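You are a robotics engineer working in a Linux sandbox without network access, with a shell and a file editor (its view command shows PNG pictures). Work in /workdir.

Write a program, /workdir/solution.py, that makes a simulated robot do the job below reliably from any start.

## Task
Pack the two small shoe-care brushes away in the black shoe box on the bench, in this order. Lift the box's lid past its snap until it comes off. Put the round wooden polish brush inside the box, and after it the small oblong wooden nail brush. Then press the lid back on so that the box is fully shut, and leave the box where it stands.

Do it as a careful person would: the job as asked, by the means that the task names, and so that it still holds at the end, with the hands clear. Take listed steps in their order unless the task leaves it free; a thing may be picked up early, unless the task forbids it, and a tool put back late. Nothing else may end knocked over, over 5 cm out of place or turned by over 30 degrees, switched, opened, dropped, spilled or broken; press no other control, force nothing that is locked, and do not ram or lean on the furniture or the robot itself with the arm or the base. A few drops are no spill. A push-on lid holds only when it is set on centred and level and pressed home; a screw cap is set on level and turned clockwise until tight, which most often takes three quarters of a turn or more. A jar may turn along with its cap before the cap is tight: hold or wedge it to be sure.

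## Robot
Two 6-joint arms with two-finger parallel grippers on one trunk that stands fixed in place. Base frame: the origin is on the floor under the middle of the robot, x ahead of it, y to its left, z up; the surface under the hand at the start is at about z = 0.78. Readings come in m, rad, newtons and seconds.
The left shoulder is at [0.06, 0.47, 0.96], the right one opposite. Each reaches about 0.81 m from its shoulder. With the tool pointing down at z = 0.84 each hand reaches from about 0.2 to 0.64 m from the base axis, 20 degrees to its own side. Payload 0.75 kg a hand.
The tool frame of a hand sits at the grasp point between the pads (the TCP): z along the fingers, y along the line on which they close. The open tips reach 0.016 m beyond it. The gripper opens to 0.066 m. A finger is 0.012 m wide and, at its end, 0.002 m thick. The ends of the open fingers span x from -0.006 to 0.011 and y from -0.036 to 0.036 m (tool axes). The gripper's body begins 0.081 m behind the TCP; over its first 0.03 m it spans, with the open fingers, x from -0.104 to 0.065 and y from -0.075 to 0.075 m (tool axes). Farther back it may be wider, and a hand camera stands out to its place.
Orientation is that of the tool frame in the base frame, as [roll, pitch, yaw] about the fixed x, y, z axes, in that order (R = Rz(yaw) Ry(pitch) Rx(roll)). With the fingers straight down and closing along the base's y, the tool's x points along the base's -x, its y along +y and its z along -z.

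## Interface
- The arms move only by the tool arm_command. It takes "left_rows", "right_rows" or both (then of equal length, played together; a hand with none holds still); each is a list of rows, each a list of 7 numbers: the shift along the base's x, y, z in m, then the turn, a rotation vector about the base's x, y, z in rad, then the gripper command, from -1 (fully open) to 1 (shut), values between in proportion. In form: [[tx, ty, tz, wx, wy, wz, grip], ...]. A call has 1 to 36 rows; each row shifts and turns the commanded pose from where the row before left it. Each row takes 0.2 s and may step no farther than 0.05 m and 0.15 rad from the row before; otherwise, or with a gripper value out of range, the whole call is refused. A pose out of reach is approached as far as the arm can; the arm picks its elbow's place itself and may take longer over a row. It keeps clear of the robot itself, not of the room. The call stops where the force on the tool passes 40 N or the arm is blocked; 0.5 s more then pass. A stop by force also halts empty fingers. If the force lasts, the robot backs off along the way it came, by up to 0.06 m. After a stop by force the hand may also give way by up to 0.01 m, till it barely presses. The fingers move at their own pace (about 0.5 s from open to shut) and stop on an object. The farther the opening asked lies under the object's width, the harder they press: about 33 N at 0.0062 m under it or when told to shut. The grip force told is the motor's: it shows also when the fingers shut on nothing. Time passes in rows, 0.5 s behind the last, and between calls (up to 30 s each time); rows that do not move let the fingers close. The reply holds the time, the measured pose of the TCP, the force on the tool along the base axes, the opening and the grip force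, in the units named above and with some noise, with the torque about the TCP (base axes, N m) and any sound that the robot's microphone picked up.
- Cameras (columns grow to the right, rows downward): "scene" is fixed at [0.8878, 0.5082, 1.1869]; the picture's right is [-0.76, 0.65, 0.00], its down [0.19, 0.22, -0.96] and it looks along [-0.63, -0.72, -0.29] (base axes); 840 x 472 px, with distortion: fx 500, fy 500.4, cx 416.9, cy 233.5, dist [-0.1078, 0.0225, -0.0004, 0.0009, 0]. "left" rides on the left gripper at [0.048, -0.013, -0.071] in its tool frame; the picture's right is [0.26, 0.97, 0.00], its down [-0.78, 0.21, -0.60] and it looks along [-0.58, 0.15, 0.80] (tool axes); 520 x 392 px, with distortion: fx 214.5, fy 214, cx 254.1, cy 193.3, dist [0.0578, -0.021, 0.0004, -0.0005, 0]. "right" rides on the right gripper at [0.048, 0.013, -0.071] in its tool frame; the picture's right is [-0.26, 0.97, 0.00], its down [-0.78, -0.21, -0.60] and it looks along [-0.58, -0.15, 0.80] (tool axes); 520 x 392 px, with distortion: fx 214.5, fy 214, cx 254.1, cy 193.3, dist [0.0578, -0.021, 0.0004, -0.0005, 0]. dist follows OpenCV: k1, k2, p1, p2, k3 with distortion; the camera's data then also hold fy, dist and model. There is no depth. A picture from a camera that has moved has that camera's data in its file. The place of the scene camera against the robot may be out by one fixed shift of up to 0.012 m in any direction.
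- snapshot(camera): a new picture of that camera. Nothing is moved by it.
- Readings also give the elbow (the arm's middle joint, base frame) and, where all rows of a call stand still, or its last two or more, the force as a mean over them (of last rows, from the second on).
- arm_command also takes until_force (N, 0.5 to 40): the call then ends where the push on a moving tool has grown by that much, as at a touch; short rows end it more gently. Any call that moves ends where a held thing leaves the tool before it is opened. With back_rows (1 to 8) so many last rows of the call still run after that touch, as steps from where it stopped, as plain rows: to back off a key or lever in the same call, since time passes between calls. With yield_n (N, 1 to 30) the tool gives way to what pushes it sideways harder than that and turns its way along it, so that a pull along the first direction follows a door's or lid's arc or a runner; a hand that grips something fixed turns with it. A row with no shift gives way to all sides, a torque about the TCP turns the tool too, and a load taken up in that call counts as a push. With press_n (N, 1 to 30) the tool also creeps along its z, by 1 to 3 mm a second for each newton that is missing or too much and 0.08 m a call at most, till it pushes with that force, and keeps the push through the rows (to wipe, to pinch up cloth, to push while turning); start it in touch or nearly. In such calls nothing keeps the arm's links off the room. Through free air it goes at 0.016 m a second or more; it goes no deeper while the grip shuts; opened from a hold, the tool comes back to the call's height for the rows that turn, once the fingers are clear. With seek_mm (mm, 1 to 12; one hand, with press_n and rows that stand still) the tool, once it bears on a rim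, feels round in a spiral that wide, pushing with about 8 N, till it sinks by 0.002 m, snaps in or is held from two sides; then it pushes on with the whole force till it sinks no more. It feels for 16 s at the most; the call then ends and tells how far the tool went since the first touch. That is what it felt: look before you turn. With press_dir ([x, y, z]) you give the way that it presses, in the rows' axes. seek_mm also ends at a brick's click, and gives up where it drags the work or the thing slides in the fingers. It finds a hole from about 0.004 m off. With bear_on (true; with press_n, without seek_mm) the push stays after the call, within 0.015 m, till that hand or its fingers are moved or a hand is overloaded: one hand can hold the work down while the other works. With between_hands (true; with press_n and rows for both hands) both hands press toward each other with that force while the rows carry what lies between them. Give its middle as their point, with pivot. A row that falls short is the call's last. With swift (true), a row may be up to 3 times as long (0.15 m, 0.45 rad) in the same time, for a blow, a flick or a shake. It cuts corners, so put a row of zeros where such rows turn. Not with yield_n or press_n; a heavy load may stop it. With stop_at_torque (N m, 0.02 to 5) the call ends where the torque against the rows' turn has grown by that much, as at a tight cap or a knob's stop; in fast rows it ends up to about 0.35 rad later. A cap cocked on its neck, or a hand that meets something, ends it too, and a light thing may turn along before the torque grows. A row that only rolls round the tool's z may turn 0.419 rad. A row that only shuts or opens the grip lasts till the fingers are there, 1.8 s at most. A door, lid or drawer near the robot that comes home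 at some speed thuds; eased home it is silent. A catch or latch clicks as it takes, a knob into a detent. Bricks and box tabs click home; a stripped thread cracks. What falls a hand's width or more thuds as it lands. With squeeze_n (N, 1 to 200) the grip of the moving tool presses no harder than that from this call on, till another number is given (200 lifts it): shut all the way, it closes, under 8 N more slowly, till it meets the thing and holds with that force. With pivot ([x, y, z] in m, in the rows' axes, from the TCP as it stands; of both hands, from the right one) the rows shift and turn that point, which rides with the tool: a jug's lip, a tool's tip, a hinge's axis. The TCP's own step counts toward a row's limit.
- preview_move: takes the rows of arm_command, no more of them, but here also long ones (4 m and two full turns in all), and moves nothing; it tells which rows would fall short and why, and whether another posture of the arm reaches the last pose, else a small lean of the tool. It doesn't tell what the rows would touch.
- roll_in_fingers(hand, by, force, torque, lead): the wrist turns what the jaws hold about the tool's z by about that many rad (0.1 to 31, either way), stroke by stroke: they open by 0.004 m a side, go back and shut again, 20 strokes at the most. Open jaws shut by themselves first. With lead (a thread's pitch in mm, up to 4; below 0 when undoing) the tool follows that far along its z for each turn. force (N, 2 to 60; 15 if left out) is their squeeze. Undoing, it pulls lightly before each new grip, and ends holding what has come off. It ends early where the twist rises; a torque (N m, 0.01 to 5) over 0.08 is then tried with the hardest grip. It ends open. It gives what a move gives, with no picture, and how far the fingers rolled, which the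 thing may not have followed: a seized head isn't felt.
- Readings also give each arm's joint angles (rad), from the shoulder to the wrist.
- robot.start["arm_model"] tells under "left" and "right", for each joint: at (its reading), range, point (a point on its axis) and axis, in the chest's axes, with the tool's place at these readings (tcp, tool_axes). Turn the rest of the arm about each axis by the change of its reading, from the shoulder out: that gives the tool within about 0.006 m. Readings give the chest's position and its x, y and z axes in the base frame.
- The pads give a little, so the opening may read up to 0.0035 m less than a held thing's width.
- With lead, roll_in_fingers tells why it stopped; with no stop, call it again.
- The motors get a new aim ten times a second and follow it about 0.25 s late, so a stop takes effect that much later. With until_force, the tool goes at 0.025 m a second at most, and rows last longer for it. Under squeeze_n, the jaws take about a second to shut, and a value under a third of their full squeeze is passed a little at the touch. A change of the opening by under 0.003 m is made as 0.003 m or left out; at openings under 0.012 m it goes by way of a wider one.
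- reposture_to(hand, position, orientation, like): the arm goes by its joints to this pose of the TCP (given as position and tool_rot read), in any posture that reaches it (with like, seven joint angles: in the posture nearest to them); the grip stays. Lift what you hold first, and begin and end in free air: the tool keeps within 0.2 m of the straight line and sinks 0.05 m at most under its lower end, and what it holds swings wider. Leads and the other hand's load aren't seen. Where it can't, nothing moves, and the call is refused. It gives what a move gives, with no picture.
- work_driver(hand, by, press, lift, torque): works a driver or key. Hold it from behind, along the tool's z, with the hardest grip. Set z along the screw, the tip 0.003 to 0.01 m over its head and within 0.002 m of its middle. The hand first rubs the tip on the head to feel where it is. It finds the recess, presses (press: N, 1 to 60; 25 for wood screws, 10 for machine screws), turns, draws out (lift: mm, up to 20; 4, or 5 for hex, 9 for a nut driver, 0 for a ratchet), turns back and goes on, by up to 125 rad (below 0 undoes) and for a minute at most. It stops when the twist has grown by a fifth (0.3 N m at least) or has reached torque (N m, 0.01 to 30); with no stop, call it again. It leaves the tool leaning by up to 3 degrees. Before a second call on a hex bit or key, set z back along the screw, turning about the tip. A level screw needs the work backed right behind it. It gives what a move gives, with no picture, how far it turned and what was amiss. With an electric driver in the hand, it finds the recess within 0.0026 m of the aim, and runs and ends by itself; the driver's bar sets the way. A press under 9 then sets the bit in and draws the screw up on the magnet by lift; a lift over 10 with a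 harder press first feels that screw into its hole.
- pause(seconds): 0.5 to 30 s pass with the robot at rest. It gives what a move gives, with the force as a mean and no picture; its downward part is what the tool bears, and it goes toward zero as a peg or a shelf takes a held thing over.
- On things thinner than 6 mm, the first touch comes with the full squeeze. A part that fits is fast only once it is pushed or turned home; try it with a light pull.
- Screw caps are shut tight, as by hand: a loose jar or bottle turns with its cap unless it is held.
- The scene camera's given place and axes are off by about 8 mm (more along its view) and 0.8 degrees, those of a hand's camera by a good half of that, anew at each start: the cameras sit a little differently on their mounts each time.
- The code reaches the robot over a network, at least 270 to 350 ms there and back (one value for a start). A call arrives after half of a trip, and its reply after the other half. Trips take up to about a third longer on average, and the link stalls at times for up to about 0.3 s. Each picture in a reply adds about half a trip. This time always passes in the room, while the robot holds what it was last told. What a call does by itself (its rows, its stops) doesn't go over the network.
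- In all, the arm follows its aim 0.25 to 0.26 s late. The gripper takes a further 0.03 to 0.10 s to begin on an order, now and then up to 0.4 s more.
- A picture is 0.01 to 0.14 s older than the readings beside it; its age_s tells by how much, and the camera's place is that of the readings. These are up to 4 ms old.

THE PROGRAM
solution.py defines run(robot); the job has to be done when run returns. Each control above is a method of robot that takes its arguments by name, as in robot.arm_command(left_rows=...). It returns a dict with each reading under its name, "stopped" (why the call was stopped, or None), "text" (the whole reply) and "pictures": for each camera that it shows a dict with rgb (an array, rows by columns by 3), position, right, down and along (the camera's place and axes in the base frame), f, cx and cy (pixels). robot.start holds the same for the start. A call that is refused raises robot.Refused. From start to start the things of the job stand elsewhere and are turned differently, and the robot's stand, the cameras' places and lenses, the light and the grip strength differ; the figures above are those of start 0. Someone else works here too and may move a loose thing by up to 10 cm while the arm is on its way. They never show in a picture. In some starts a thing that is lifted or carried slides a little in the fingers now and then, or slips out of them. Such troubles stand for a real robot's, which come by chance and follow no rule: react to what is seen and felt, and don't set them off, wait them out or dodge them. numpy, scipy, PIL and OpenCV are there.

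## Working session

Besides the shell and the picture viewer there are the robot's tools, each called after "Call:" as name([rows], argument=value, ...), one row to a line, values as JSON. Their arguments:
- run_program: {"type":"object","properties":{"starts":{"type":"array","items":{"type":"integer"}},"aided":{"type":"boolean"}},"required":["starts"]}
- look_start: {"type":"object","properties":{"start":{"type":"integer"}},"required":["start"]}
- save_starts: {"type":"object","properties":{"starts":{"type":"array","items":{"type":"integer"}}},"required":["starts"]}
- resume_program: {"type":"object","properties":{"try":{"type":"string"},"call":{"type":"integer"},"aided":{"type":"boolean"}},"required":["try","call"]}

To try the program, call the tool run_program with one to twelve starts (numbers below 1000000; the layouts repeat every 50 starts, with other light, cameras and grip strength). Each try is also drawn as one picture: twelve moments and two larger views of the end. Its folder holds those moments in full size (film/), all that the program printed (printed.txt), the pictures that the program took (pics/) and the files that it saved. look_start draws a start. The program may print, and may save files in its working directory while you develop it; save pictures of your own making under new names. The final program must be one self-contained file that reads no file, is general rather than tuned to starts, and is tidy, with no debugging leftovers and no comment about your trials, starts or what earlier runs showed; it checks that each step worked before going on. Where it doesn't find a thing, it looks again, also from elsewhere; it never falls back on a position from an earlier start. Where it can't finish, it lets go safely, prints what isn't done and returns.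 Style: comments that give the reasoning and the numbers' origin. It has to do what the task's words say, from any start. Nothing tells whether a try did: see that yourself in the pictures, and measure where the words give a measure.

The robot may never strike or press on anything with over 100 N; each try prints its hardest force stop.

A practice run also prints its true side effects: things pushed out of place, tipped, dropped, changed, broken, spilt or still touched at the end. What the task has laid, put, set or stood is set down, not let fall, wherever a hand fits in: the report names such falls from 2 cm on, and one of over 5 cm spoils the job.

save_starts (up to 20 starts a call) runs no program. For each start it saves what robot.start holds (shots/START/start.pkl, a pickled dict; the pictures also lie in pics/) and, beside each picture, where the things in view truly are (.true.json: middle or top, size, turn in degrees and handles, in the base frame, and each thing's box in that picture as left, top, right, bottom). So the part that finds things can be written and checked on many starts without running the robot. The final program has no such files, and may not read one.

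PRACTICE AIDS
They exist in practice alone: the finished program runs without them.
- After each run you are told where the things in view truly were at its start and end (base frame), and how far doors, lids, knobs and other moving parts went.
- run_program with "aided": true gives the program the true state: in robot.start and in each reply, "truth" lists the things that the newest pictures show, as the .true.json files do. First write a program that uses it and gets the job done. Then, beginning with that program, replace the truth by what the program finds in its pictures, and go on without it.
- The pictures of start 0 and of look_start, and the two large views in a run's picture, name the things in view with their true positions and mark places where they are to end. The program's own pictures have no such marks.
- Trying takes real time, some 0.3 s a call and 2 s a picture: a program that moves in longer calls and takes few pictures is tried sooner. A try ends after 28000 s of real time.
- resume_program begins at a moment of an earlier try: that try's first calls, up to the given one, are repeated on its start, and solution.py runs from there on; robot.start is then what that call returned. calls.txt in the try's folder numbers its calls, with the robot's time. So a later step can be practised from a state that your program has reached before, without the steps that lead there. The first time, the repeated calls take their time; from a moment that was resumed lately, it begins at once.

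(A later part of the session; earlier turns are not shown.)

View /workdir/dev/o.png

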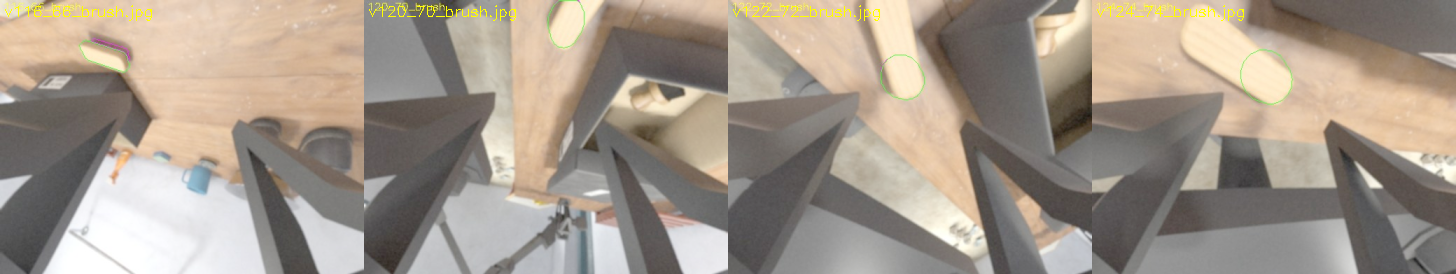

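```bash
cd /workdir; wc -l src/*.py; cat src/h_job.py
```

```text
   75 src/a_geom.py
  240 src/b_arm.py
  256 src/c_view.py
   64 src/d_things.py
  177 src/e_brush.py
  183 src/f_plan.py
  214 src/g_eyes.py
  545 src/h_job.py
 1754 total


# ---------------------------------------------------------------- the job

def at_tip(point, R):
    """The hand pose that puts the middle of the finger ends at a point."""
    return Pose(np.asarray(point) - R @ TIP, R)


def slanting(degrees, closing):
    """Tool axes for fingers that point along +y, so many degrees downward."""
    return tool_axes(turn(X, -degrees) @ Y, closing)


def inward(side):
    """Tool axes for fingers that come down at 45 degrees onto the box's left (1) or right (-1) end."""
    return tool_axes([0, -side, -1], side * X)


def raised(pose):
    """The pose at the height at which a hand, and what it holds, pass over the box and its lid."""
    return pose.shifted(Z * max(1.0 - pose.p[2], 0))


def pinch(depth):
    """The right hand's pose, in the lid's frame, with its lower finger so far under the right end.

    Slanted by 8 degrees, the upper finger gets past the lid's rounded edge even when the box's
    wall lets the lower one only 0.004 m under the skirt.
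    """
    return Pose([0, -LID[1] / 2 - 0.0125 + depth, 0.003], slanting(8, Z))


# The lid is too wide for the fingers but for that pinch, and on the bench it would leave no edge
# to get under. So once it is off it is laid astride the box, and slid aside till its middle is
# 0.02 m short of the box's end: there it still rests by itself.
SET_DOWN, ASIDE = 0.03, 0.13
# The skirt clears the walls by only 0.001 m, less than the hand can aim. So the lid comes down
# rolled, its near skirt well outside the near wall, and nudges the box with it till the two lie
# flush. Still nudging, it is rolled level, so that the far skirt drops just outside its wall,
# and then draws the box back. Each stage holds the arguments of `holding_lid`.
FUNNEL = [(-0.014, 0.022, 5, 9, 1), (-0.014, -0.003, 5, 9, 1), (0.006, -0.003, 5, 9, 1),
          (0.011, -0.011, 5.3, 0, 1), (0.006, -0.019, 6.5, 0, 0.5), (0.0, -0.029, 6.5, 0, 0)]
# Where the left camera sees all of the box between and above its fingers, in the box's frame.
OVERVIEW = Pose([-0.1, 0.08, 0.3], leaning(-20, 0, 0))
# Where it sees nearly all of the bench to the left of the box, and spots all over that part (in
# the box's frame) for closer looks.
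LOOKOUT = Pose([0.25, 0.2, 1.04], DOWN)
SPOTS = [(0.12, 0.24), (-0.06, 0.24), (0.1, 0.42), (-0.12, 0.4), (0.19, 0.08), (-0.18, 0.1), (0.0, 0.55)]


def on_bench(point, margin):
    """Whether a point lies on the part of the bench that the left hand can get near."""
    return 0.22 - margin < point[0] < 0.8 + margin and -0.3 - margin < point[1] < 0.55 + margin


class Job:
    def __init__(self, robot):
        self.body = Body(robot)
        self.left, self.right = self.body.arms
        self.eyes = Eyes(self.body)
        self.lost = True        # whether the box has to be searched for
        self.been_off = False   # whether the lid has been seen clear of the box
        self.squeezes = [16, 20, 16, 22]    # for the tries at the snap (N); each shifts the box a little
        self.packed = {}        # the brushes in the box, with their poses in its frame
        self.picked_at = None
        self.failed_grips = []
        self.random = np.random.default_rng(0)

    @property
    def box(self):
        return self.eyes.box

    @property
    def lid(self):
        return self.eyes.lid

    @property
    def snapped(self):
        """The snap pops as it gives, and is heard again as it takes."""
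        return self.body.sounds.rfind("snap") >= self.body.sounds.rfind("pop")

    def shoot(self, *arms):
        return [self.eyes.shoot(arm) for arm in arms or self.body.arms]

    def travel(self, goals):
        """Take hands to their goals by way of a safe height."""
        self.body.move({arm: arm.route(raised(arm.pose), raised(goal), goal) for arm, goal in goals.items()},
                       step=0.04, swing=0.14)

    def draw_back(self, *arms):
        """Take hands that reach in from the side away from the box, gently at first."""
        for way, step in ((0.015, 0.004), (0.045, 0.02)):
            self.body.move({arm: arm.pose.shifted(-way * unit(arm.pose.R[:, 2] * [1, 1, 0])) for arm in arms},
                           step=step, touching=True)
        self.eyes.box_may_have_moved(0.008, 0.04)
        for arm in arms:
            arm.gap = FULL_OPENING

    # ------------------------------------------------------------ the box

    def find_box(self):
        """Search the bench for the box, then take a closer look from beside where it seems to be."""
        first = self.box is None
        pictures = self.body.robot.start["pictures"]
        shots = [self.eyes.shoot(arm, pictures[arm.side]) for arm in self.body.arms] if first else self.shoot()
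        for x, y, z in ((-0.12, 0.35, 0.23), (-0.2, 0.2, 0.3), (-0.1, 0.26, 0.33)):
            middle = self.box.p if self.eyes.find_box(shots) else np.array([0.5, 0, BENCH])
            self.travel({arm: Pose(middle + [x, side * y, z], leaning(0, 10, 0))
                         for arm, side in zip(self.body.arms, (1, -1))})
            shots = shots[-2:] + self.shoot()
            # Beside the box the fingers stand out against the bare bench.
            for arm in self.body.arms:
                if arm not in self.eyes.mounted and not arm.load:
                    self.eyes.fit_mount([shot for shot in shots if shot.arm is arm])
            if self.eyes.find_box(shots) and len(self.eyes.mounted) == 2:
                self.lost = False
                return
        raise Setback("the shoe box was not found")

    def check_box(self):
        if not self.eyes.look(self.shoot()):
            self.lost = True
            raise Setback("the box is not where it was")

    def pry(self, squeeze):
        """Work the lid's right end up past the snap.

        The box is lighter than the snap is strong, so it must be held down, and its walls can
        only be held by friction. The hands squeeze it from its ends just under the lid's skirt.
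        The right hand then rolls about its far finger, which stays put on the wall, so that its
        near finger rises under the skirt.
        """
        left, right = self.body.arms
        pry_R = turn(Z, 3) @ slanting(25, -X)      # turned a little, so that the far finger bears

        def poses(gap, lift=0.0):
            # The skirt ends 0.084 m up, and the round brush, which may stand close by, 0.062 m.
            # The far finger is in line with the left hand, or the squeeze would turn the box.
            return {left: self.box * at_tip([0.003, BOX[1] / 2 + 0.002 + gap, 0.068 + gap], inward(1)),
                    right: self.box * at_tip([-0.013, -BOX[1] / 2 - gap, 0.066 + lift + gap / 3], pry_R)}

        self.travel(poses(0.06))
        self.check_box()
        left.gap, right.gap = 0.0, 0.03
        try:
            self.body.move(poses(0.015), step=0.015)
            self.check_box()
            self.body.settle(poses(0.003), step=0.006, within=0.0015)
            push = {left: -squeeze * self.box.R[:, 1], right: squeeze * self.box.R[:, 1]}
            self.body.move({left: left.pose, right: poses(-0.002)[right]}, least=8, push=push, rest=2)
            start = poses(-0.002, 0.008)[right]
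            self.body.move({right: start}, least=3, push=push, rest=1)
            far_tip = start.at([0.002, -0.016, TIP[2]])
            rolled = [start.turned(turn(self.box.R[:, 1], angle), far_tip) for angle in range(0, 55, 6)]
            for k in (3, 6, 9):
                self.body.move({right: rolled[k - 2:k + 1]}, least=2, push=push, rest=1)
            # Rolled as far as the hand may go, the fingers spread to lift the rest of the way.
            for gap in (0.037, 0.044, 0.05):
                if self.snapped:
                    self.body.set_gap(right, gap)
            right.gap = 0.03
            self.body.move({right: rolled[6].shifted(-0.012 * Z)}, least=5, push={right: 0.6 * push[right]})
        finally:
            self.draw_back(left, right)

    # ------------------------------------------------------------ the lid

    def find_lid(self):
        """See how the lid lies on the box."""
        beside = SHUT * pinch(-0.07 - max(shift_of(self.lid), 0)).shifted(0.02 * Z)
        self.travel({self.left: self.left.within_reach(self.box * OVERVIEW, ahead=0.2), self.right: self.box * beside})
        # A lid that has slipped out of the fingers may lie on the rim anyhow.
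< truncated lines 222-288 >
...[2] < self.holding_lid(*FUNNEL[-2]).p[2] + 0.0045

    def lift_lid(self):
        """Lift the loose lid clear of the box, and lay it astride."""
        right = self.right
        try:
            self.pinch_lid()
            # The far end droops in the pinch, and would jam on the box if it lagged behind.
            lifted = right.pose.turned(turn(self.box.R[:, 0], 4), right.pose.p)
            lifted.p[2] = BENCH + BOX[2] + 0.05
            self.body.move({right: lifted}, step=0.008, swing=0.03, touching=True)
            if any(self.guide_lid_down() for _ in range(3)):
                self.body.move({right: self.holding_lid(*FUNNEL[-1])}, step=0.004, swing=0.02, touching=True)
            self.eyes.lid = astride(SET_DOWN)
            self.let_lid_go()
        finally:
            self.body.set_gap(right, FULL_OPENING)
            self.draw_back(right)

    def slide_lid_aside(self):
        right = self.right
        try:
            self.pinch_lid()
            way = ASIDE - shift_of(self.lid)
            self.body.move({right: right.pose.shifted(-way * self.box.R[:, 1] + 0.002 * Z)}, step=0.008, touching=True)
            self.eyes.lid = astride(ASIDE)
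            self.let_lid_go()
        finally:
            self.body.set_gap(right, FULL_OPENING)
            self.draw_back(right)

    def push_lid(self, side):
        """Push the lid's left (1) or right (-1) end to its place; the other end then drops over the rim."""
        arm = self.left if side > 0 else self.right
        end = self.lid.at([0, side * LID[1] / 2, 0])
        # Pushed low on its skirt, the lid drops most readily.
        home = np.array([0, side * LID[1] / 2, max(end[2] - 0.004, SHUT.p[2] - 0.01)])

        def pose(point):
            return self.box * at_tip(point, inward(side))

        self.travel({arm: pose(end + [0, side * 0.04, 0.02])})
        self.check_box()
        arm.gap = 0.0
        try:
            self.body.settle({arm: pose(end + side * 0.014 * Y)}, step=0.01)
            # The slanting fingers touch 0.004 m ahead of their middle.
            self.body.move({arm: [pose(end + side * 0.004 * Y), pose(home + side * 0.002 * Y)]}, step=0.006, touching=True)
            # Tilted, the lid only just spans the box. So the fingers go down to the wall, and up it
            # again to lift the skirt by about 0.01 m, which lets the other end clear the rim.
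            way = [(0.005, 0), (0.005, -0.026), (-0.005, -0.026), (-0.005, -0.006)]
            self.body.move({arm: [arm.pose.shifted(self.box.R @ [0, side * y, z]) for y, z in way]},
                           step=0.005, touching=True, rest=2)
        finally:
            self.draw_back(arm)

    def press_lid(self):
        """Press on the lid's middle, harder each time, till the snap is heard to take."""
        right = self.right

        def pose(height):
            # Leaning away from the shoulder, the hand gets there with the elbow well bent.
            return self.box * at_tip([0, 0, SHUT.p[2] + LID[2] / 2 + height], leaning(45, -30, 0))

        right.gap = 0.0
        self.travel({self.left: self.box * Pose([-0.12, 0.27, 0.28], DOWN), right: pose(0.03)})
        try:
            # The hand's height is only known to 0.01 m, which is worth 20 N either way.
            for force in range(0, 49, 8):
                self.body.move({right: pose(0.004)}, step=0.006, least=3, push={right: -force * Z}, rest=3)
                # The snap takes from about 8 N on; some more makes sure that the lid is right down.
                if right.force[2] > (14 if self.snapped else 30):
                    break
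        finally:
            self.body.move({right: pose(0.05)}, step=0.01, touching=True)
            self.eyes.box_may_have_moved(0.005, 0.02)
            right.gap = FULL_OPENING

    def lay_lid_astride(self):
        """Lift the lid and lay it down anew; if its right end stands up on the rim, push it over first."""
        if shift_of(self.lid) < -0.003 or self.lid.R[2, 1] < -0.05:
            self.push_lid(1)
        else:
            self.lift_lid()

    def open_box(self):
        for _ in range(5):
            while self.snapped:
                if not self.squeezes:
                    raise Setback("the lid's snap does not give")
                self.pry(self.squeezes.pop(0))
            self.find_lid()
            if self.been_off and shift_of(self.lid) > ASIDE - 0.012:
                return
            if self.been_off and lies_astride(self.lid):
                self.slide_lid_aside()
            else:
                self.lay_lid_astride()
        raise Setback("the lid does not come aside")

    def close_box(self):
        pushes = 0
        for _ in range(8):
            self.find_lid()
            if self.lid is SHUT:
                if self.snapped:
                    return
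                self.press_lid()
            elif pushes < 3 and (lies_astride(self.lid) or shift_of(self.lid) > 2 * SET_DOWN):
                self.push_lid(-1)
                pushes += 1
            else:
                self.lay_lid_astride()
                pushes = 0
        raise Setback("the lid does not shut")

    # ------------------------------------------------------------ the brushes

    def left_view(self):
        shots = self.shoot(self.left)
        self.eyes.look(shots)
        view = self.eyes.view(shots[0])
        view.cover((self.box * self.lid).at(LID_PART[0]), 3)
        return view

    def bench_view(self):
        view = self.left_view()
        view.cover(self.box.at(BOX_PART[0]), 3)
        return view

    def see_in_box(self, brush):
        """Whether the brush shows in the box; its pose is noted."""
        before = len(self.packed) - (brush in self.packed)
        x, y, _ = self.packed[brush].at(brush.middle) if brush in self.packed else 0.08 * Y
        spot, tried = self.box.at([np.clip(x, -0.07, 0.07), np.clip(y, 0.02, 0.13), 0.03]), []
        for _ in range(3):
            tried.append(self.eyes.viewpoint(self.left, spot, tried))
            self.travel({self.left: tried[-1]})
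            view = self.left_view()
            view.free &= view.mask(self.box.at(cuboid([*BOX[:2] - 0.016, 0], BOX[2] * Z)), 1)
            finds = find_brushes(view, True, lambda point, margin: over_box(self.box, point, margin))
            own = [find for find in finds if find.brush is brush]
            if own:
                self.packed[brush] = self.box.inverse() * own[0].pose
            # Leaning on a wall or on the other one, a brush may be taken for the wrong kind.
            if own or len(finds) > before > 0:
                return True
        return False

    def search(self, brush):
        """Look for a brush on the bench, going close to whatever may be it.

        Returns the find and posts for the other brush, or None.
        """
        hints, examined, others = [], [], []
        # Scattered a little, the spots give each search other views.
        spots = [self.box.at([*self.random.normal(spot, 0.02), 0.02]) for spot in SPOTS]
        self.travel({self.left: LOOKOUT})
        while True:
            view = self.bench_view()
            finds = find_brushes(view, False, on_bench)
            others += [find for find in finds if find.score > 0.66]
            for find in sorted(finds, key=lambda find: (find.brush is brush, find.score), reverse=True):
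                sure = (find.score > 0.66 and find.visible(view) > 0.75
                        and np.linalg.norm(find.middle - view.camera.p) < 0.33)
                if sure and find.brush is brush:
                    return find, [post for other in others if apart(other.spot, find.spot) > 0.035
                                  for post in posts_for(other.brush, other.pose)]
                if not sure and all(apart(find.spot, other) > 0.03 for other in examined + hints):
                    hints.insert(0 if find.brush is brush else len(hints), find.middle)
            if not (hints or spots):
                return None
            examined.append((hints or spots).pop(0))
            self.travel({self.left: self.eyes.viewpoint(self.left, examined[-1])})

    def places(self, gap):
        posts = [post for brush, pose in self.packed.items() for post in posts_for(brush, self.box * pose)]
        # With the bench raised to the rim, nothing can be planned to straddle a wall.
        return Places(self.left, Ground(self.box, self.lid, posts, around=BOX[2]), gap)

    def plan_grip(self, find, posts, guessed, places):
        """The best grip, and by how many degrees the closing fingers will turn the brush."""
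        # A far brush that lies crosswise can only be gripped askew, and then at its middle.
        central = find._replace(rest=find.rest._replace(grips=find.rest.grips[:1]))
        # Clutter is only guessed from its outline, so it must not rule out every grip.
        for skew, others in itertools.product((0, -30, 30), (posts + guessed, posts)):
            turned = central._replace(yaw=find.yaw + skew) if skew else find
            grip = best_grip(self.left, turned, Ground(self.box, self.lid, others), places, self.failed_grips)
            if grip:
                return grip, skew
        raise Setback(f"the {find.brush.name} cannot be reached")

    def see_again(self, find):
        """Look at a brush from nearer by; return the view and the bettered find."""
        view = self.bench_view()
        new = follow(view, False, find, 0.025)
        # A picture tells nothing along its line of sight, so the least shift that fits it is
        # taken. The hand's height is about twice as sure as its place over the bench.
        weights = np.array([1, 1, 2])
        ray, shift = unit(weights * (new.middle - view.camera.p)), weights * (new.spot - find.spot)
        shift = (shift - ray * (ray @ shift)) / weights
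        # Bare bench scores up to 0.45; a brush against a busy background, from 0.5.
        if new.score < 0.47 * max(new.visible(view), 0.5) or np.linalg.norm(shift) > 0.015:
            raise Setback(f"the {find.brush.name} is not where it was")
        return view, new._replace(spot=find.spot + shift)

    def pick(self, find, posts):
        """Grip a brush, looking again at each stage of the way down, and lift it."""
        left, width = self.left, find.rest.width
        places = self.places(width + 0.012)
        grip, _ = self.plan_grip(find, posts, [], places)
        try:
            self.travel({left: hovering(grip, 0.055)})
            view, find = self.see_again(find)
            grip, skew = self.plan_grip(find, posts, clutter(view, find), places)
            self.body.move({left: left.route(hovering(grip, 0.025))}, step=0.015)
            _, close = self.see_again(find)
            grip = grip.shifted(close.middle - find.middle)
            left.gap = FULL_OPENING if skew else min(width + 0.024, FULL_OPENING)
            self.body.settle({left: [hovering(grip, 0.0), grip]}, step=0.008, within=0.003)
            self.body.set_gap(left, 0.0)
            if abs(left.opening - width) > 0.008:
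                self.body.set_gap(left, FULL_OPENING)
                raise Setback(f"the fingers missed the {find.brush.name}")
            left.load, self.picked_at = left.pose.inverse() * close._replace(yaw=close.yaw + skew).pose, left.pose
            self.body.move({left: left.pose.shifted(0.04 * Z)}, step=0.012)
        except Setback:
            self.failed_grips.append(grip)
            raise

    def put(self, brush):
        """Set the held brush down in the box."""
        left, held = self.left, self.left.load
        gap = left.opening + 0.014
        place = self.box.inverse() * self.places(gap).best(brush, held)
        # A long move may end 0.02 m low; the brush still has to pass well over the rim.
        hang = -(held.at(brush.points) @ place.R[2]).min()
        above = Pose([*place.p[:2], BOX[2] + 0.045 + max(hang, 0.045)], place.R)
        try:
            self.travel({left: self.box * above})
            self.check_box()
            self.body.settle({left: self.box * above}, within=0.003)
            self.body.move({left: self.box * place.shifted(0.015 * Z)}, step=0.012)
            # The stretched arm stops about 0.004 m short, and a light touch does no harm.
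            self.body.move({left: self.box * place.shifted(-0.004 * Z)}, step=0.005, touching=True)
            self.body.set_gap(left, gap)
        finally:
            # Let go or slipped, a brush that left the hand over the box has most likely gone inside.
            if not left.load and over_box(self.box, left.pose.at(held.p)):
                self.packed[brush] = self.box.inverse() * left.pose * held
            self.body.move({left: raised(left.pose)}, step=0.015, touching=True)
            self.eyes.box_may_have_moved(0.008, 0.03)

    def pack(self, brush):
        left = self.left
        if not left.load:
            left.gap = FULL_OPENING
            found = self.search(brush)
            if not found:
                # In the box it may lie out of sight, under the lid or behind a wall.
                if brush in self.packed or (self.picked_at and self.see_in_box(brush)):
                    return
                raise Setback(f"the {brush.name} was not found")
            self.packed.pop(brush, None)
            self.pick(*found)
        self.put(brush)
        left.gap = FULL_OPENING
        if not self.see_in_box(brush):
            raise Setback(f"the {brush.name} is not seen in the box")

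    # ------------------------------------------------------------ the whole

    def insist(self, step):
        """Try a step till it works, each time from what is then seen; tell whether it did."""
        for _ in range(10):
            try:
                if self.lost:
                    self.find_box()
                step()
                return True
            except (Setback, self.body.robot.Refused, np.linalg.LinAlgError, cv2.error) as setback:
                print(f"Setback: {setback}")
        return False

    def leave(self):
        """Put back a brush that is still held, and take both hands clear."""
        if self.left.load:
            self.travel({self.left: self.picked_at.shifted(0.02 * Z)})
            self.body.move({self.left: self.picked_at}, step=0.005, touching=True)
            self.body.set_gap(self.left, FULL_OPENING)
        self.body.move({arm: raised(arm.pose) for arm in self.body.arms})

    def work(self):
        steps = [("take the lid off", self.open_box),
                 (f"put the {ROUND.name} in", lambda: self.pack(ROUND)),
                 (f"put the {NAIL.name} in", lambda: self.pack(NAIL)),
                 ("press the lid back on", self.close_box)]
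        while steps and self.insist(steps[0][1]):
            steps.pop(0)
        self.lost = False
        self.insist(self.leave)
        print("Not done: " + "; ".join(name for name, _ in steps) if steps else "Done.")


def run(robot):
    Job(robot).work()
```

```bash
cd /workdir; cat src/g_eyes.py src/f_plan.py
```

```text
# ---------------------------------------------------------------- keeping track by the hand cameras

Shot = namedtuple("Shot", "arm picture reading J opening other")


class Sight(namedtuple("Sight", "box lid offsets covariance hits shares surprise")):
    """The box and the lid as fitted to some shots; hits and shares are for the two in turn.

    The lid's pose is in the right hand's frame while that holds it, else in the box's frame.
    """

    def fits(self, k, hits):
        # A wrong fit covers under half of an outline. But the box's foot may be lost in its own
        # shadow, so less will do for a box that is found within three deviations of its place.
        return self.hits[k] >= hits and self.shares[k] > (0.3 if k == 0 and self.surprise < 3 else 0.55)

    @property
    def merit(self):
        return np.dot(self.hits, self.shares)


class Eyes:
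    """Where the box and the hands truly are: a Kalman filter fed with the box's outline.

    Its state is the error of each joint's reading (left, right) and the box's x, y and yaw.
    """

    def __init__(self, body):
        self.body = body
        pictures = body.robot.start["pictures"]
        self.given = {arm: arm.reading.inverse() * camera_frame(pictures[arm.side]) for arm in body.arms}
        self.gains = {arm: colour_gains(pictures[arm.side]) for arm in body.arms}
        self.mounts, self.mounted = dict(self.given), set()
        self.slots = dict(zip(body.arms, (slice(0, 6), slice(6, 12))))
        self.last_q = {arm: arm.q for arm in body.arms}
        self.box, self.lid = None, SHUT
        # Joint errors of 1.5 degrees make up the hands' stated error of 2 to 6 degrees.
        self.covariance = np.diag(np.r_[np.full(12, np.radians(1.5)), 0.03, 0.03, 0.2] ** 2)

    def shoot(self, arm, picture=None):
        if picture is None:
            reply = self.body.robot.snapshot(camera=arm.side)
            self.body.listen(reply)
            picture = reply["pictures"][arm.side]
        # Play and sag make the joints' errors wander as the posture changes.
        wander = min(0.002 + 0.02 * np.abs(arm.q - self.last_q[arm]).max(), 0.012)
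        self.covariance[self.slots[arm], self.slots[arm]] += wander ** 2 * np.eye(6)
        self.last_q[arm] = arm.q
        other = next(other for other in self.body.arms if other is not arm)
        return Shot(arm, dict(picture, gains=self.gains[arm]), camera_frame(picture) * self.given[arm].inverse(),
                    arm.J, arm.opening, (other.pose, other.opening))

    def box_may_have_moved(self, shift, yaw):
        self.covariance[12:, 12:] += np.diag([shift, shift, yaw]) ** 2

    def view(self, shot):
        view = View(shot.picture, shot.reading.plus(shot.J @ shot.arm.offset), self.mounts[shot.arm])
        other_pose, other_opening = shot.other
        for piece in (0, 1):
            for corners, _ in finger_parts(shot.opening, piece):
                view.cover(view.pose.at(corners), 3)
            for corners, _ in finger_parts(other_opening, piece):
                view.cover(other_pose.at(corners), 6)
        for corners in HAND:
            view.cover(other_pose.at(corners), 6)
        if shot.arm is self.body.left and shot.arm.load:
            view.cover(view.pose.at(BRUSH_IN_HAND), 3)
        return view

    def viewpoint(self, arm, spot, tried=()):
        """The hand pose, well above everything and away from those tried, that best sees round a spot."""
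        view = View(self.body.robot.start["pictures"][arm.side], Pose(), self.mounts[arm])
        for corners, _ in finger_parts(FULL_OPENING, 0) + finger_parts(FULL_OPENING, 1):
            view.cover(corners, 1)
        view.free = cv2.erode(view.free, np.ones((31, 31)), borderValue=0)
        random = np.random.default_rng(0)
        R = leaning(*random.uniform([0, -45, -30], [360, 45, 30], (20000, 3)).T)
        p = spot * [1, 1, 0] + random.uniform([-0.18, -0.18, 0.975], [0.12, 0.18, 1.05], (20000, 3))
        near = reaches(arm, p, R, max(EASY_REACH, np.percentile(arm.stretch(p, R), 1)))
        p, R = p[near], R[near]
        eyes = p + R @ view.mount.p
        points = spot + random.standard_normal((60, 3)) * [0.03, 0.03, 0.01]
        inside = over_box(self.box, spot)
        points = points[over_box(self.box, points) == inside]
        box, lid = Thing(self.box, BOX_PART, lid_part(self.lid)).blocks()
        seen = (view.sample(view.brown, (points - p[:, None]) @ R)[1] & (lid.met(points, eyes[:, None]) == NOTHING)
                & (box.met(points, eyes[:, None]) == (CARD if inside else NOTHING)))
        turns = Rotation.from_matrix(R @ arm.pose.R.T).magnitude()
        score = seen.mean(1) - 1.5 * np.linalg.norm(eyes - spot, axis=1) - 0.04 * turns
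        for pose in tried:
            score -= 0.5 * (np.linalg.norm(eyes - pose.at(view.mount.p), axis=1) < 0.06)
        return Pose(p[score.argmax()], R[score.argmax()])

    def fit_mount(self, shots):
        """Find a camera's true place on its hand from where it sees the open finger tips."""
        arm = shots[0].arm
        views = [View(shot.picture, self.given[arm]) for shot in shots]
        fingers = Thing(Pose(), *finger_parts(shots[0].opening, 0), glossy=True)
        # The stated errors: some 4 mm, more along the view, and half a degree.
        root = np.kron(np.eye(2), self.given[arm].R) * [0.004, 0.004, 0.007, 0.007, 0.007, 0.007]
        fit = fit_outlines(views, [fingers], dict.fromkeys(views, root))
        # A third of the model's outline lies across the fingers, and dark things hide more.
        if fit.shares[0] > 0.35:
            self.mounts[arm] = views[0].camera
            self.mounted.add(arm)

    def sight(self, shots, box=None, lid=None, loose=False):
        """Fit the box to the shots, without believing the result yet.

        The lid is fitted apart from the box if it is held, or if a guess `lid` is given. Unless
        it is taken to be `loose`, it only moves as far as the fingers or the box's walls let it.
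        """
        right, box = self.body.right, box or self.box
        root = np.pad(np.linalg.cholesky(self.covariance), ((0, 0), (0, 6)))
        views = [self.view(shot) for shot in shots]
        movers = {view: shot.J @ root[self.slots[shot.arm]] for view, shot in zip(views, shots)}
        things = [Thing(box, BOX_PART, *([] if lid or right.load else [lid_part(self.lid)]))]
        movers[things[0]] = np.eye(6)[:, [0, 1, 5]] @ root[12:]
        own = np.eye(21)[15:]
        if right.load:
            things.append(Thing(right.pose, lid_part(right.load)))
            # A lid that slides in the pinch droops and swings, but it cannot roll.
            play = np.diag([0.003, 0.006, 0.003, 0.1, 0.015, 0.06] if loose else [0.001, 0.004, 0.001, 0.015, 0.01, 0.005])
            movers[things[1]] = play @ own + right.J @ root[self.slots[right]]
        elif lid:
            things.append(Thing(box * lid, LID_PART))
            play = np.diag([0.012, 0.015, 0.012, 0.07, 0.07, 0.05] if loose else [0.001] * 3 + [0.005] * 3)
            if not loose and lid is not SHUT:
                shift = max(shift_of(lid), 0)
                play[:, 1] = (box * astride(shift + 0.015)).minus(box * astride(shift))
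            movers[things[1]] = play @ own + movers[things[0]]
        fit = fit_outlines(views, things, movers)
        offsets = {arm: arm.offset + (root @ fit.state)[slot] for arm, slot in self.slots.items()}
        if right.load:
            lid = right.reading.plus(right.J @ offsets[right]).inverse() * things[1].pose * right.load
        elif lid:
            lid = things[0].pose.inverse() * things[1].pose
        return Sight(things[0].pose, lid, offsets, root @ fit.covariance @ root.T, fit.hits, fit.shares,
                     np.linalg.norm(fit.state[:15]))

    def believe(self, sight):
        self.box, self.covariance = sight.box, sight.covariance
        for arm, offset in sight.offsets.items():
            arm.offset = offset

    def look(self, shots):
        """Take over a sight in which the box's outline fits, and return it; else return None."""
        sight = self.sight(shots)
        if not sight.fits(0, 10):
            return None
        self.believe(sight)
        return sight

    def look_for_lid(self, shots, guided, loose):
        """Like `look`, with the lid fitted from each guess; from the loose ones only in doubt.

        A loose fit can bend toward wrong edges, so it has to be far better to be believed.
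        """
        def best(guesses, loose):
            return max((self.sight(shots, lid=guess, loose=loose) for guess in guesses), key=lambda it: it.merit)

        sight = best(guided, False)
        if sight.shares[1] < 0.55:
            other = best(loose, True)
            if other.fits(1, 25) and other.merit > 1.4 * sight.merit:
                sight = other
        if not sight.fits(0, 10) or sight.hits[1] < 25 or sight.shares[1] < 0.4:
            return None
        self.believe(sight)
        return sight

    def find_box(self, shots):
        """Fit the box afresh at each place where it may be, and believe the best fit if it is good."""
        self.covariance[12:], self.covariance[:, 12:] = 0, 0
        self.box_may_have_moved(0.02, 0.12)
        best = max((self.sight(shots, guess) for guess in self.guess_box(shots)), key=lambda sight: sight.merit)
        if best.hits[0] < 35 or best.shares[0] < 0.7:
            return False
        self.believe(best)
        return True

    def guess_box(self, shots):
        """Places for the box, from where on the whole bench the lid may be: colourless, with brown round it."""
        x, y, yaw = np.mgrid[0.3:0.75:0.015, -0.45:0.45:0.015, -90:90:10].reshape(3, -1)
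        inside = np.mgrid[-0.8:0.81:0.8, -0.84:0.85:0.42].reshape(2, -1).T * LID[:2] / 2
        sides = np.array([(1, 0)] * 5 + [(-1, 0)] * 5 + [(0, 1)] * 3 + [(0, -1)] * 3)
        along = np.r_[np.tile(np.linspace(-0.8, 0.8, 5), 2), np.tile([-0.7, 0, 0.7], 2)]
        outside = sides * (LID[:2] / 2 + 0.025) + np.abs(sides[:, ::-1]) * along[:, None] * LID[:2] / 2

        def turned(flat):
            return (flat @ [1, 1j]) * np.exp(1j * np.radians(yaw))[:, None]

        def placed(flat, z):
            spots = turned(flat) + (x + 1j * y)[:, None]
            return np.stack(np.broadcast_arrays(spots.real, spots.imag, z), -1)

        score = np.zeros(len(x))
        for view in map(self.view, shots):
            # Before a side that faces the camera the bench shows at its foot, else behind its top.
            to_eye = view.camera.p[:2] @ [1, 1j] - (x + 1j * y)[:, None] - turned(outside)
            z = np.where((to_eye * turned(sides).conj()).real > 0, BENCH, BENCH + BOX[2])
            for points, sign in ((placed(inside, BENCH + BOX[2]), -1), (placed(outside, z), 1)):
                for k in range(0, len(x), 20000):
                    brown, seen = view.sample(view.brown, points[k:k + 20000])
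                    # A point that disagrees tells more than one that agrees.
                    score[k:k + 20000] += np.sum(seen * (np.minimum(sign * (brown - 0.5), 0.4) * 2.5 - 0.4), 1)
        guesses = []
        for _ in range(6):
            k = score.argmax()
            guesses.append(Pose([x[k], y[k], BENCH], turn(Z, yaw[k])) * Pose(-self.lid.p * [1, 1, 0]))
            score[(np.hypot(x - x[k], y - y[k]) < 0.04) & (np.abs(yaw - yaw[k]) < 25)] = -np.inf
        return guesses


# ---------------------------------------------------------------- where to grip and to set down

PAD = np.array([0.004, 0, 0.007])           # the part of the finger pads that grips a brush
WALL = 0.003                                # thickness of the box's walls and floor


def hand_points(opening):
    """Points about 0.01 m apart on the edges of the hand."""
    blocks = HAND + [part[0] for piece in (0, 1) for part in finger_parts(opening, piece)]
    lines = [np.linspace(*corners[[a, b]], int(np.linalg.norm(corners[a] - corners[b]) / 0.01) + 2)
             for corners in blocks for a, b, *_ in EDGES]
    return np.unique(np.concatenate(lines), axis=0)


class Ground:
    """A height map of the bench with the box and its lid, and posts (x, y, radius, top) for the rest.

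    All round the box the ground is `around` high.
    """
    CELL = 0.002
    CORNER = np.array([0.0, -0.5])

    def __init__(self, box, lid, posts, around=0.0):
        self.box, self.grown = box, {}
        xy = np.moveaxis(np.mgrid[:450, :550], 0, -1) * self.CELL + self.CORNER
        beyond = (np.abs((xy - box.p[:2]) @ box.R[:2, :2]) - BOX[:2] / 2).max(-1)
        self.heights = np.where(beyond > 0, around, np.where(beyond < -WALL, WALL, BOX[2])).astype(np.float32)
        corners = (box * lid).at(LID_PART[0])
        outline = cv2.convexHull(np.rint((corners[:, :2] - self.CORNER) / self.CELL)[:, ::-1].astype(np.int32))
        cv2.fillConvexPoly(self.heights, outline, corners[:, 2].max() - BENCH)
        for x, y, radius, top in posts:
            i, j = np.rint(([x, y] - self.CORNER) / self.CELL).astype(int)
            post = cv2.circle(np.zeros_like(self.heights), (j, i), int(radius / self.CELL), top - BENCH, -1)
            self.heights = np.maximum(self.heights, post)

    def lowest(self, points, spots, margin):
        """How low a body can come straight down over each spot, keeping `margin` to the sides.

        `points` (..., 3) are the body's, from its origin; `spots` (..., 2) are for that origin.
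        """
        if margin not in self.grown:
            disc = cv2.getStructuringElement(cv2.MORPH_ELLIPSE, (2 * round(margin / self.CELL) + 1,) * 2)
            self.grown[margin] = BENCH + cv2.dilate(self.heights + (self.heights > 0.02) * margin / 2, disc)
        cells = np.rint((points[..., :2] + spots[..., None, :] - self.CORNER) / self.CELL).astype(int)
        i, j = np.moveaxis(cells.clip(0, np.array(self.heights.shape) - 1), -1, 0)
        return (self.grown[margin][i, j] - points[..., 2]).max(-1)


def clutter(view, find):
    """Posts for what is not bench round a brush. None of it is taken to be higher than a shoe."""
    points = np.mgrid[-0.1:0.101:0.01, -0.1:0.101:0.01, 0:1].reshape(3, -1).T + find.spot
    own = cv2.dilate(np.maximum(*silhouette(view, find.brush, find.pose)), np.ones((21, 21)))
    brown, seen = view.sample(np.maximum(cv2.blur(view.brown, (5, 5)), own), points[None])
    return [(x, y, 0.006, BENCH + 0.1) for x, y, _ in points[(seen & (brown < 0.15))[0]]]


def posts_for(brush, pose):
    """Posts that cover a brush."""
    points = pose.at(brush.points)
    spine = pose.at(brush.middle + np.outer([-0.03, 0, 0.03], brush.axis))
    return [(x, y, 0.022, points[:, 2].max()) for x, y in np.unique(spine[:, :2].round(3), axis=0)]


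def leaning(yaw, forward, sideways):
    """Tool axes for fingers that point down but for a lean about the tool's y and x (degrees)."""
    return Rotation.from_euler("ZYX", np.stack([yaw, forward + 180, sideways], -1), degrees=True).as_matrix()


def reaches(arm, p, R, reach=REACH - 0.004):
    """Whether the hand gets there, with its roll clear of the stop: half a turn from its camera facing the arm."""
    facing = dots(units((p - arm.shoulder)[..., :2]), units(R[..., :2, 0]))
    return (arm.stretch(p, R) < reach) & (facing < 0.85) & (arm.bend(p, R) > 0.3)


def turned_by(R, points):
    return np.swapaxes(R @ points.T, -1, -2)


class Places:
    """Hand poses in the box's open half, each as low as the hand fits.

    The left arm barely reaches into a box that stands to the right. It has to lean, and its
    camera then comes down on the rim, so a few degrees decide how low a brush can be let go.
    """
    # A place is x and y in the box's frame, and the three angles of `leaning`.
    GRID = np.mgrid[-0.06:0.061:0.01, 0.03:0.131:0.01, 0:360:15, -40:41:10, -20:21:10].reshape(5, -1).T
    STEPS = np.array([0.01, 0.01, 15, 10, 10])

    def __init__(self, arm, ground, opening):
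        self.arm, self.ground, self.points = arm, ground, hand_points(opening)
        rated = np.concatenate([self.rate(part) for part in np.array_split(self.GRID, 100)])
        rated, random = rated[np.argsort(rated[:, 5:].sum(1))[:3000]], np.random.default_rng(0)
        # Each of the lowest places is bettered on its own, so that they stay as varied as they are.
        for _ in range(12):
            tries = self.rate(rated[:, :5] + 0.3 * self.STEPS * random.standard_normal((len(rated), 5)))
            rated = np.where(tries[:, 5:].sum(1, keepdims=True) < rated[:, 5:].sum(1, keepdims=True), tries, rated)
        self.varied = rated
        # For each spot of the grid, how low the hand still gets once a brush stands there.
        spots = np.unique(self.GRID[:, :2], axis=0)
        free = np.linalg.norm(spots[:, None] - rated[:, :2], axis=-1) > 0.065
        left_over = np.where(free, rated[:, 5], 1).min(1)
        self.loss = NearestNDInterpolator(spots, left_over - left_over.min())

    def frames(self, places):
        return self.ground.box.at(places[:, :2] @ [X, Y] + 0.07 * Z), leaning(*places[:, 2:5].T)

    def rate(self, places):
        """The places, each with its lowest height (2 m if out of reach) and a charge (m) for awkwardness."""
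        spots, R = self.frames(places)
        near = reaches(self.arm, spots, R)
        points = turned_by(R[near], self.points)
        tight, roomy = np.full((2, len(places)), 2.0)
        tight[near], roomy[near] = (self.ground.lowest(points, spots[near, :2], margin) for margin in (0.006, 0.012))
        heights = np.where(roomy < tight + 0.006, roomy, tight)
        charges = (0.006 * (heights < roomy) + np.abs(places[:, 3:5]) @ [0.0001, 0.0002]
                   + 0.15 * (self.arm.stretch(spots, R) - EASY_REACH).clip(0))
        return np.c_[places, heights, charges]

    def costs(self, rated, brush, held):
        """Costs and hand heights for setting down a brush that lies at `held` in the tool frame.

        The cost is how far its middle sinks when let go, plus the charges.
        """
        spots, R = self.frames(rated)
        points = turned_by(R, held.at(brush.probes))
        heights = np.maximum(rated[:, 5], self.ground.lowest(points, spots[:, :2], 0.008))
        middles = R @ held.at(brush.middle)
        fall = (heights + middles[:, 2] - (BENCH + WALL + brush.middle[2])).clip(0)
        tilt = np.degrees(np.arccos(np.clip((R @ held.R[:, 2])[:, 2], -1, 1)))
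        # A fall weighs the more the longer it is. The round brush topples when it lands aslant.
        costs = fall + 800 * fall ** 3 + rated[:, 6] + np.minimum(tilt, 45) * (0.0008 if brush is ROUND else 0.00005)
        if brush is ROUND:
            # The flatter nail brush, which comes next, has more need of a low hand.
            costs += 2.5 * self.loss(rated[:, :2])
        return costs, heights

    def best(self, brush, held):
        """The best hand pose, found by scattering ever closer round the best so far."""
        rated, random = self.varied, np.random.default_rng(0)
        for spread in (0.5, 0.4, 0.3, 0.2, 0.1):
            rated = rated[np.argsort(self.costs(rated, brush, held)[0])[:50]]
            tries = np.repeat(rated[:, :5], 30, 0) + spread * self.STEPS * random.standard_normal((1500, 5))
            rated = np.r_[rated, self.rate(tries)]
        costs, heights = self.costs(rated, brush, held)
        k = costs.argmin()
        spots, R = self.frames(rated)
        return Pose([*spots[k, :2], heights[k]], R[k])


def hovering(grip, back):
    """A pose on the way down to a grip. Drawn back along its fingers, the hand keeps the brush in view."""
    return grip.shifted(0.02 * Z - back * grip.R[:, 2])


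def best_grip(arm, find, ground, places, failed):
    """The hand pose that grips a brush clear of everything and lets it be set down best."""
    axis = find.pose.R @ find.brush.axis
    heading = np.degrees(np.arctan2(axis[1], axis[0]))
    yaws = range(0, 360, 20) if abs(axis[2]) > 0.9 else (heading, heading + 180)
    points, options = hand_points(min(find.rest.width + 0.024, FULL_OPENING)), []
    for grip, forward, sideways in itertools.product(find.rest.grips, range(-50, 31, 10), (-20, -12, 0, 12, 20)):
        setting_down = None
        for yaw in yaws:
            R = leaning(yaw, forward, sideways)
            hand = Pose(find.pose.at(grip) - R @ PAD, R)
            if not reaches(arm, hand.p, R):
                continue
            way = np.array([hand.p, hovering(hand, 0.025).p, hovering(hand, 0.055).p])
            margins = [m for m in (0.004, 0.01, 0.02) if all(ground.lowest(points @ R.T, way[:, :2], m) < way[:, 2])]
            if not margins:
                continue
            if setting_down is None or len(yaws) == 2:
                setting_down = places.costs(places.varied, find.brush, hand.inverse() * find.pose)[0].min()
            off_middle = apart(find.pose.at(grip), find.spot)
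            # The farthest leans bring the camera or a finger close to the bench: they are for far brushes only.
            lean = 0.0001 * abs(forward) + 0.0005 * abs(sideways) + 0.04 * (forward < -40) + 0.04 * (abs(sideways) > 12)
            options.append((setting_down + lean + 25 * off_middle ** 2
                            + 0.6 * (0.02 - max(margins)) + 0.4 * max(arm.stretch(hand.p, R) - 0.57, 0)
                            + 0.001 * np.linalg.norm(log(R @ arm.pose.R.T))
                            + 0.02 * sum(distance(hand, other) < 0.04 for other in failed), hand))
    return min(options, key=lambda option: option[0])[1] if options else None
```

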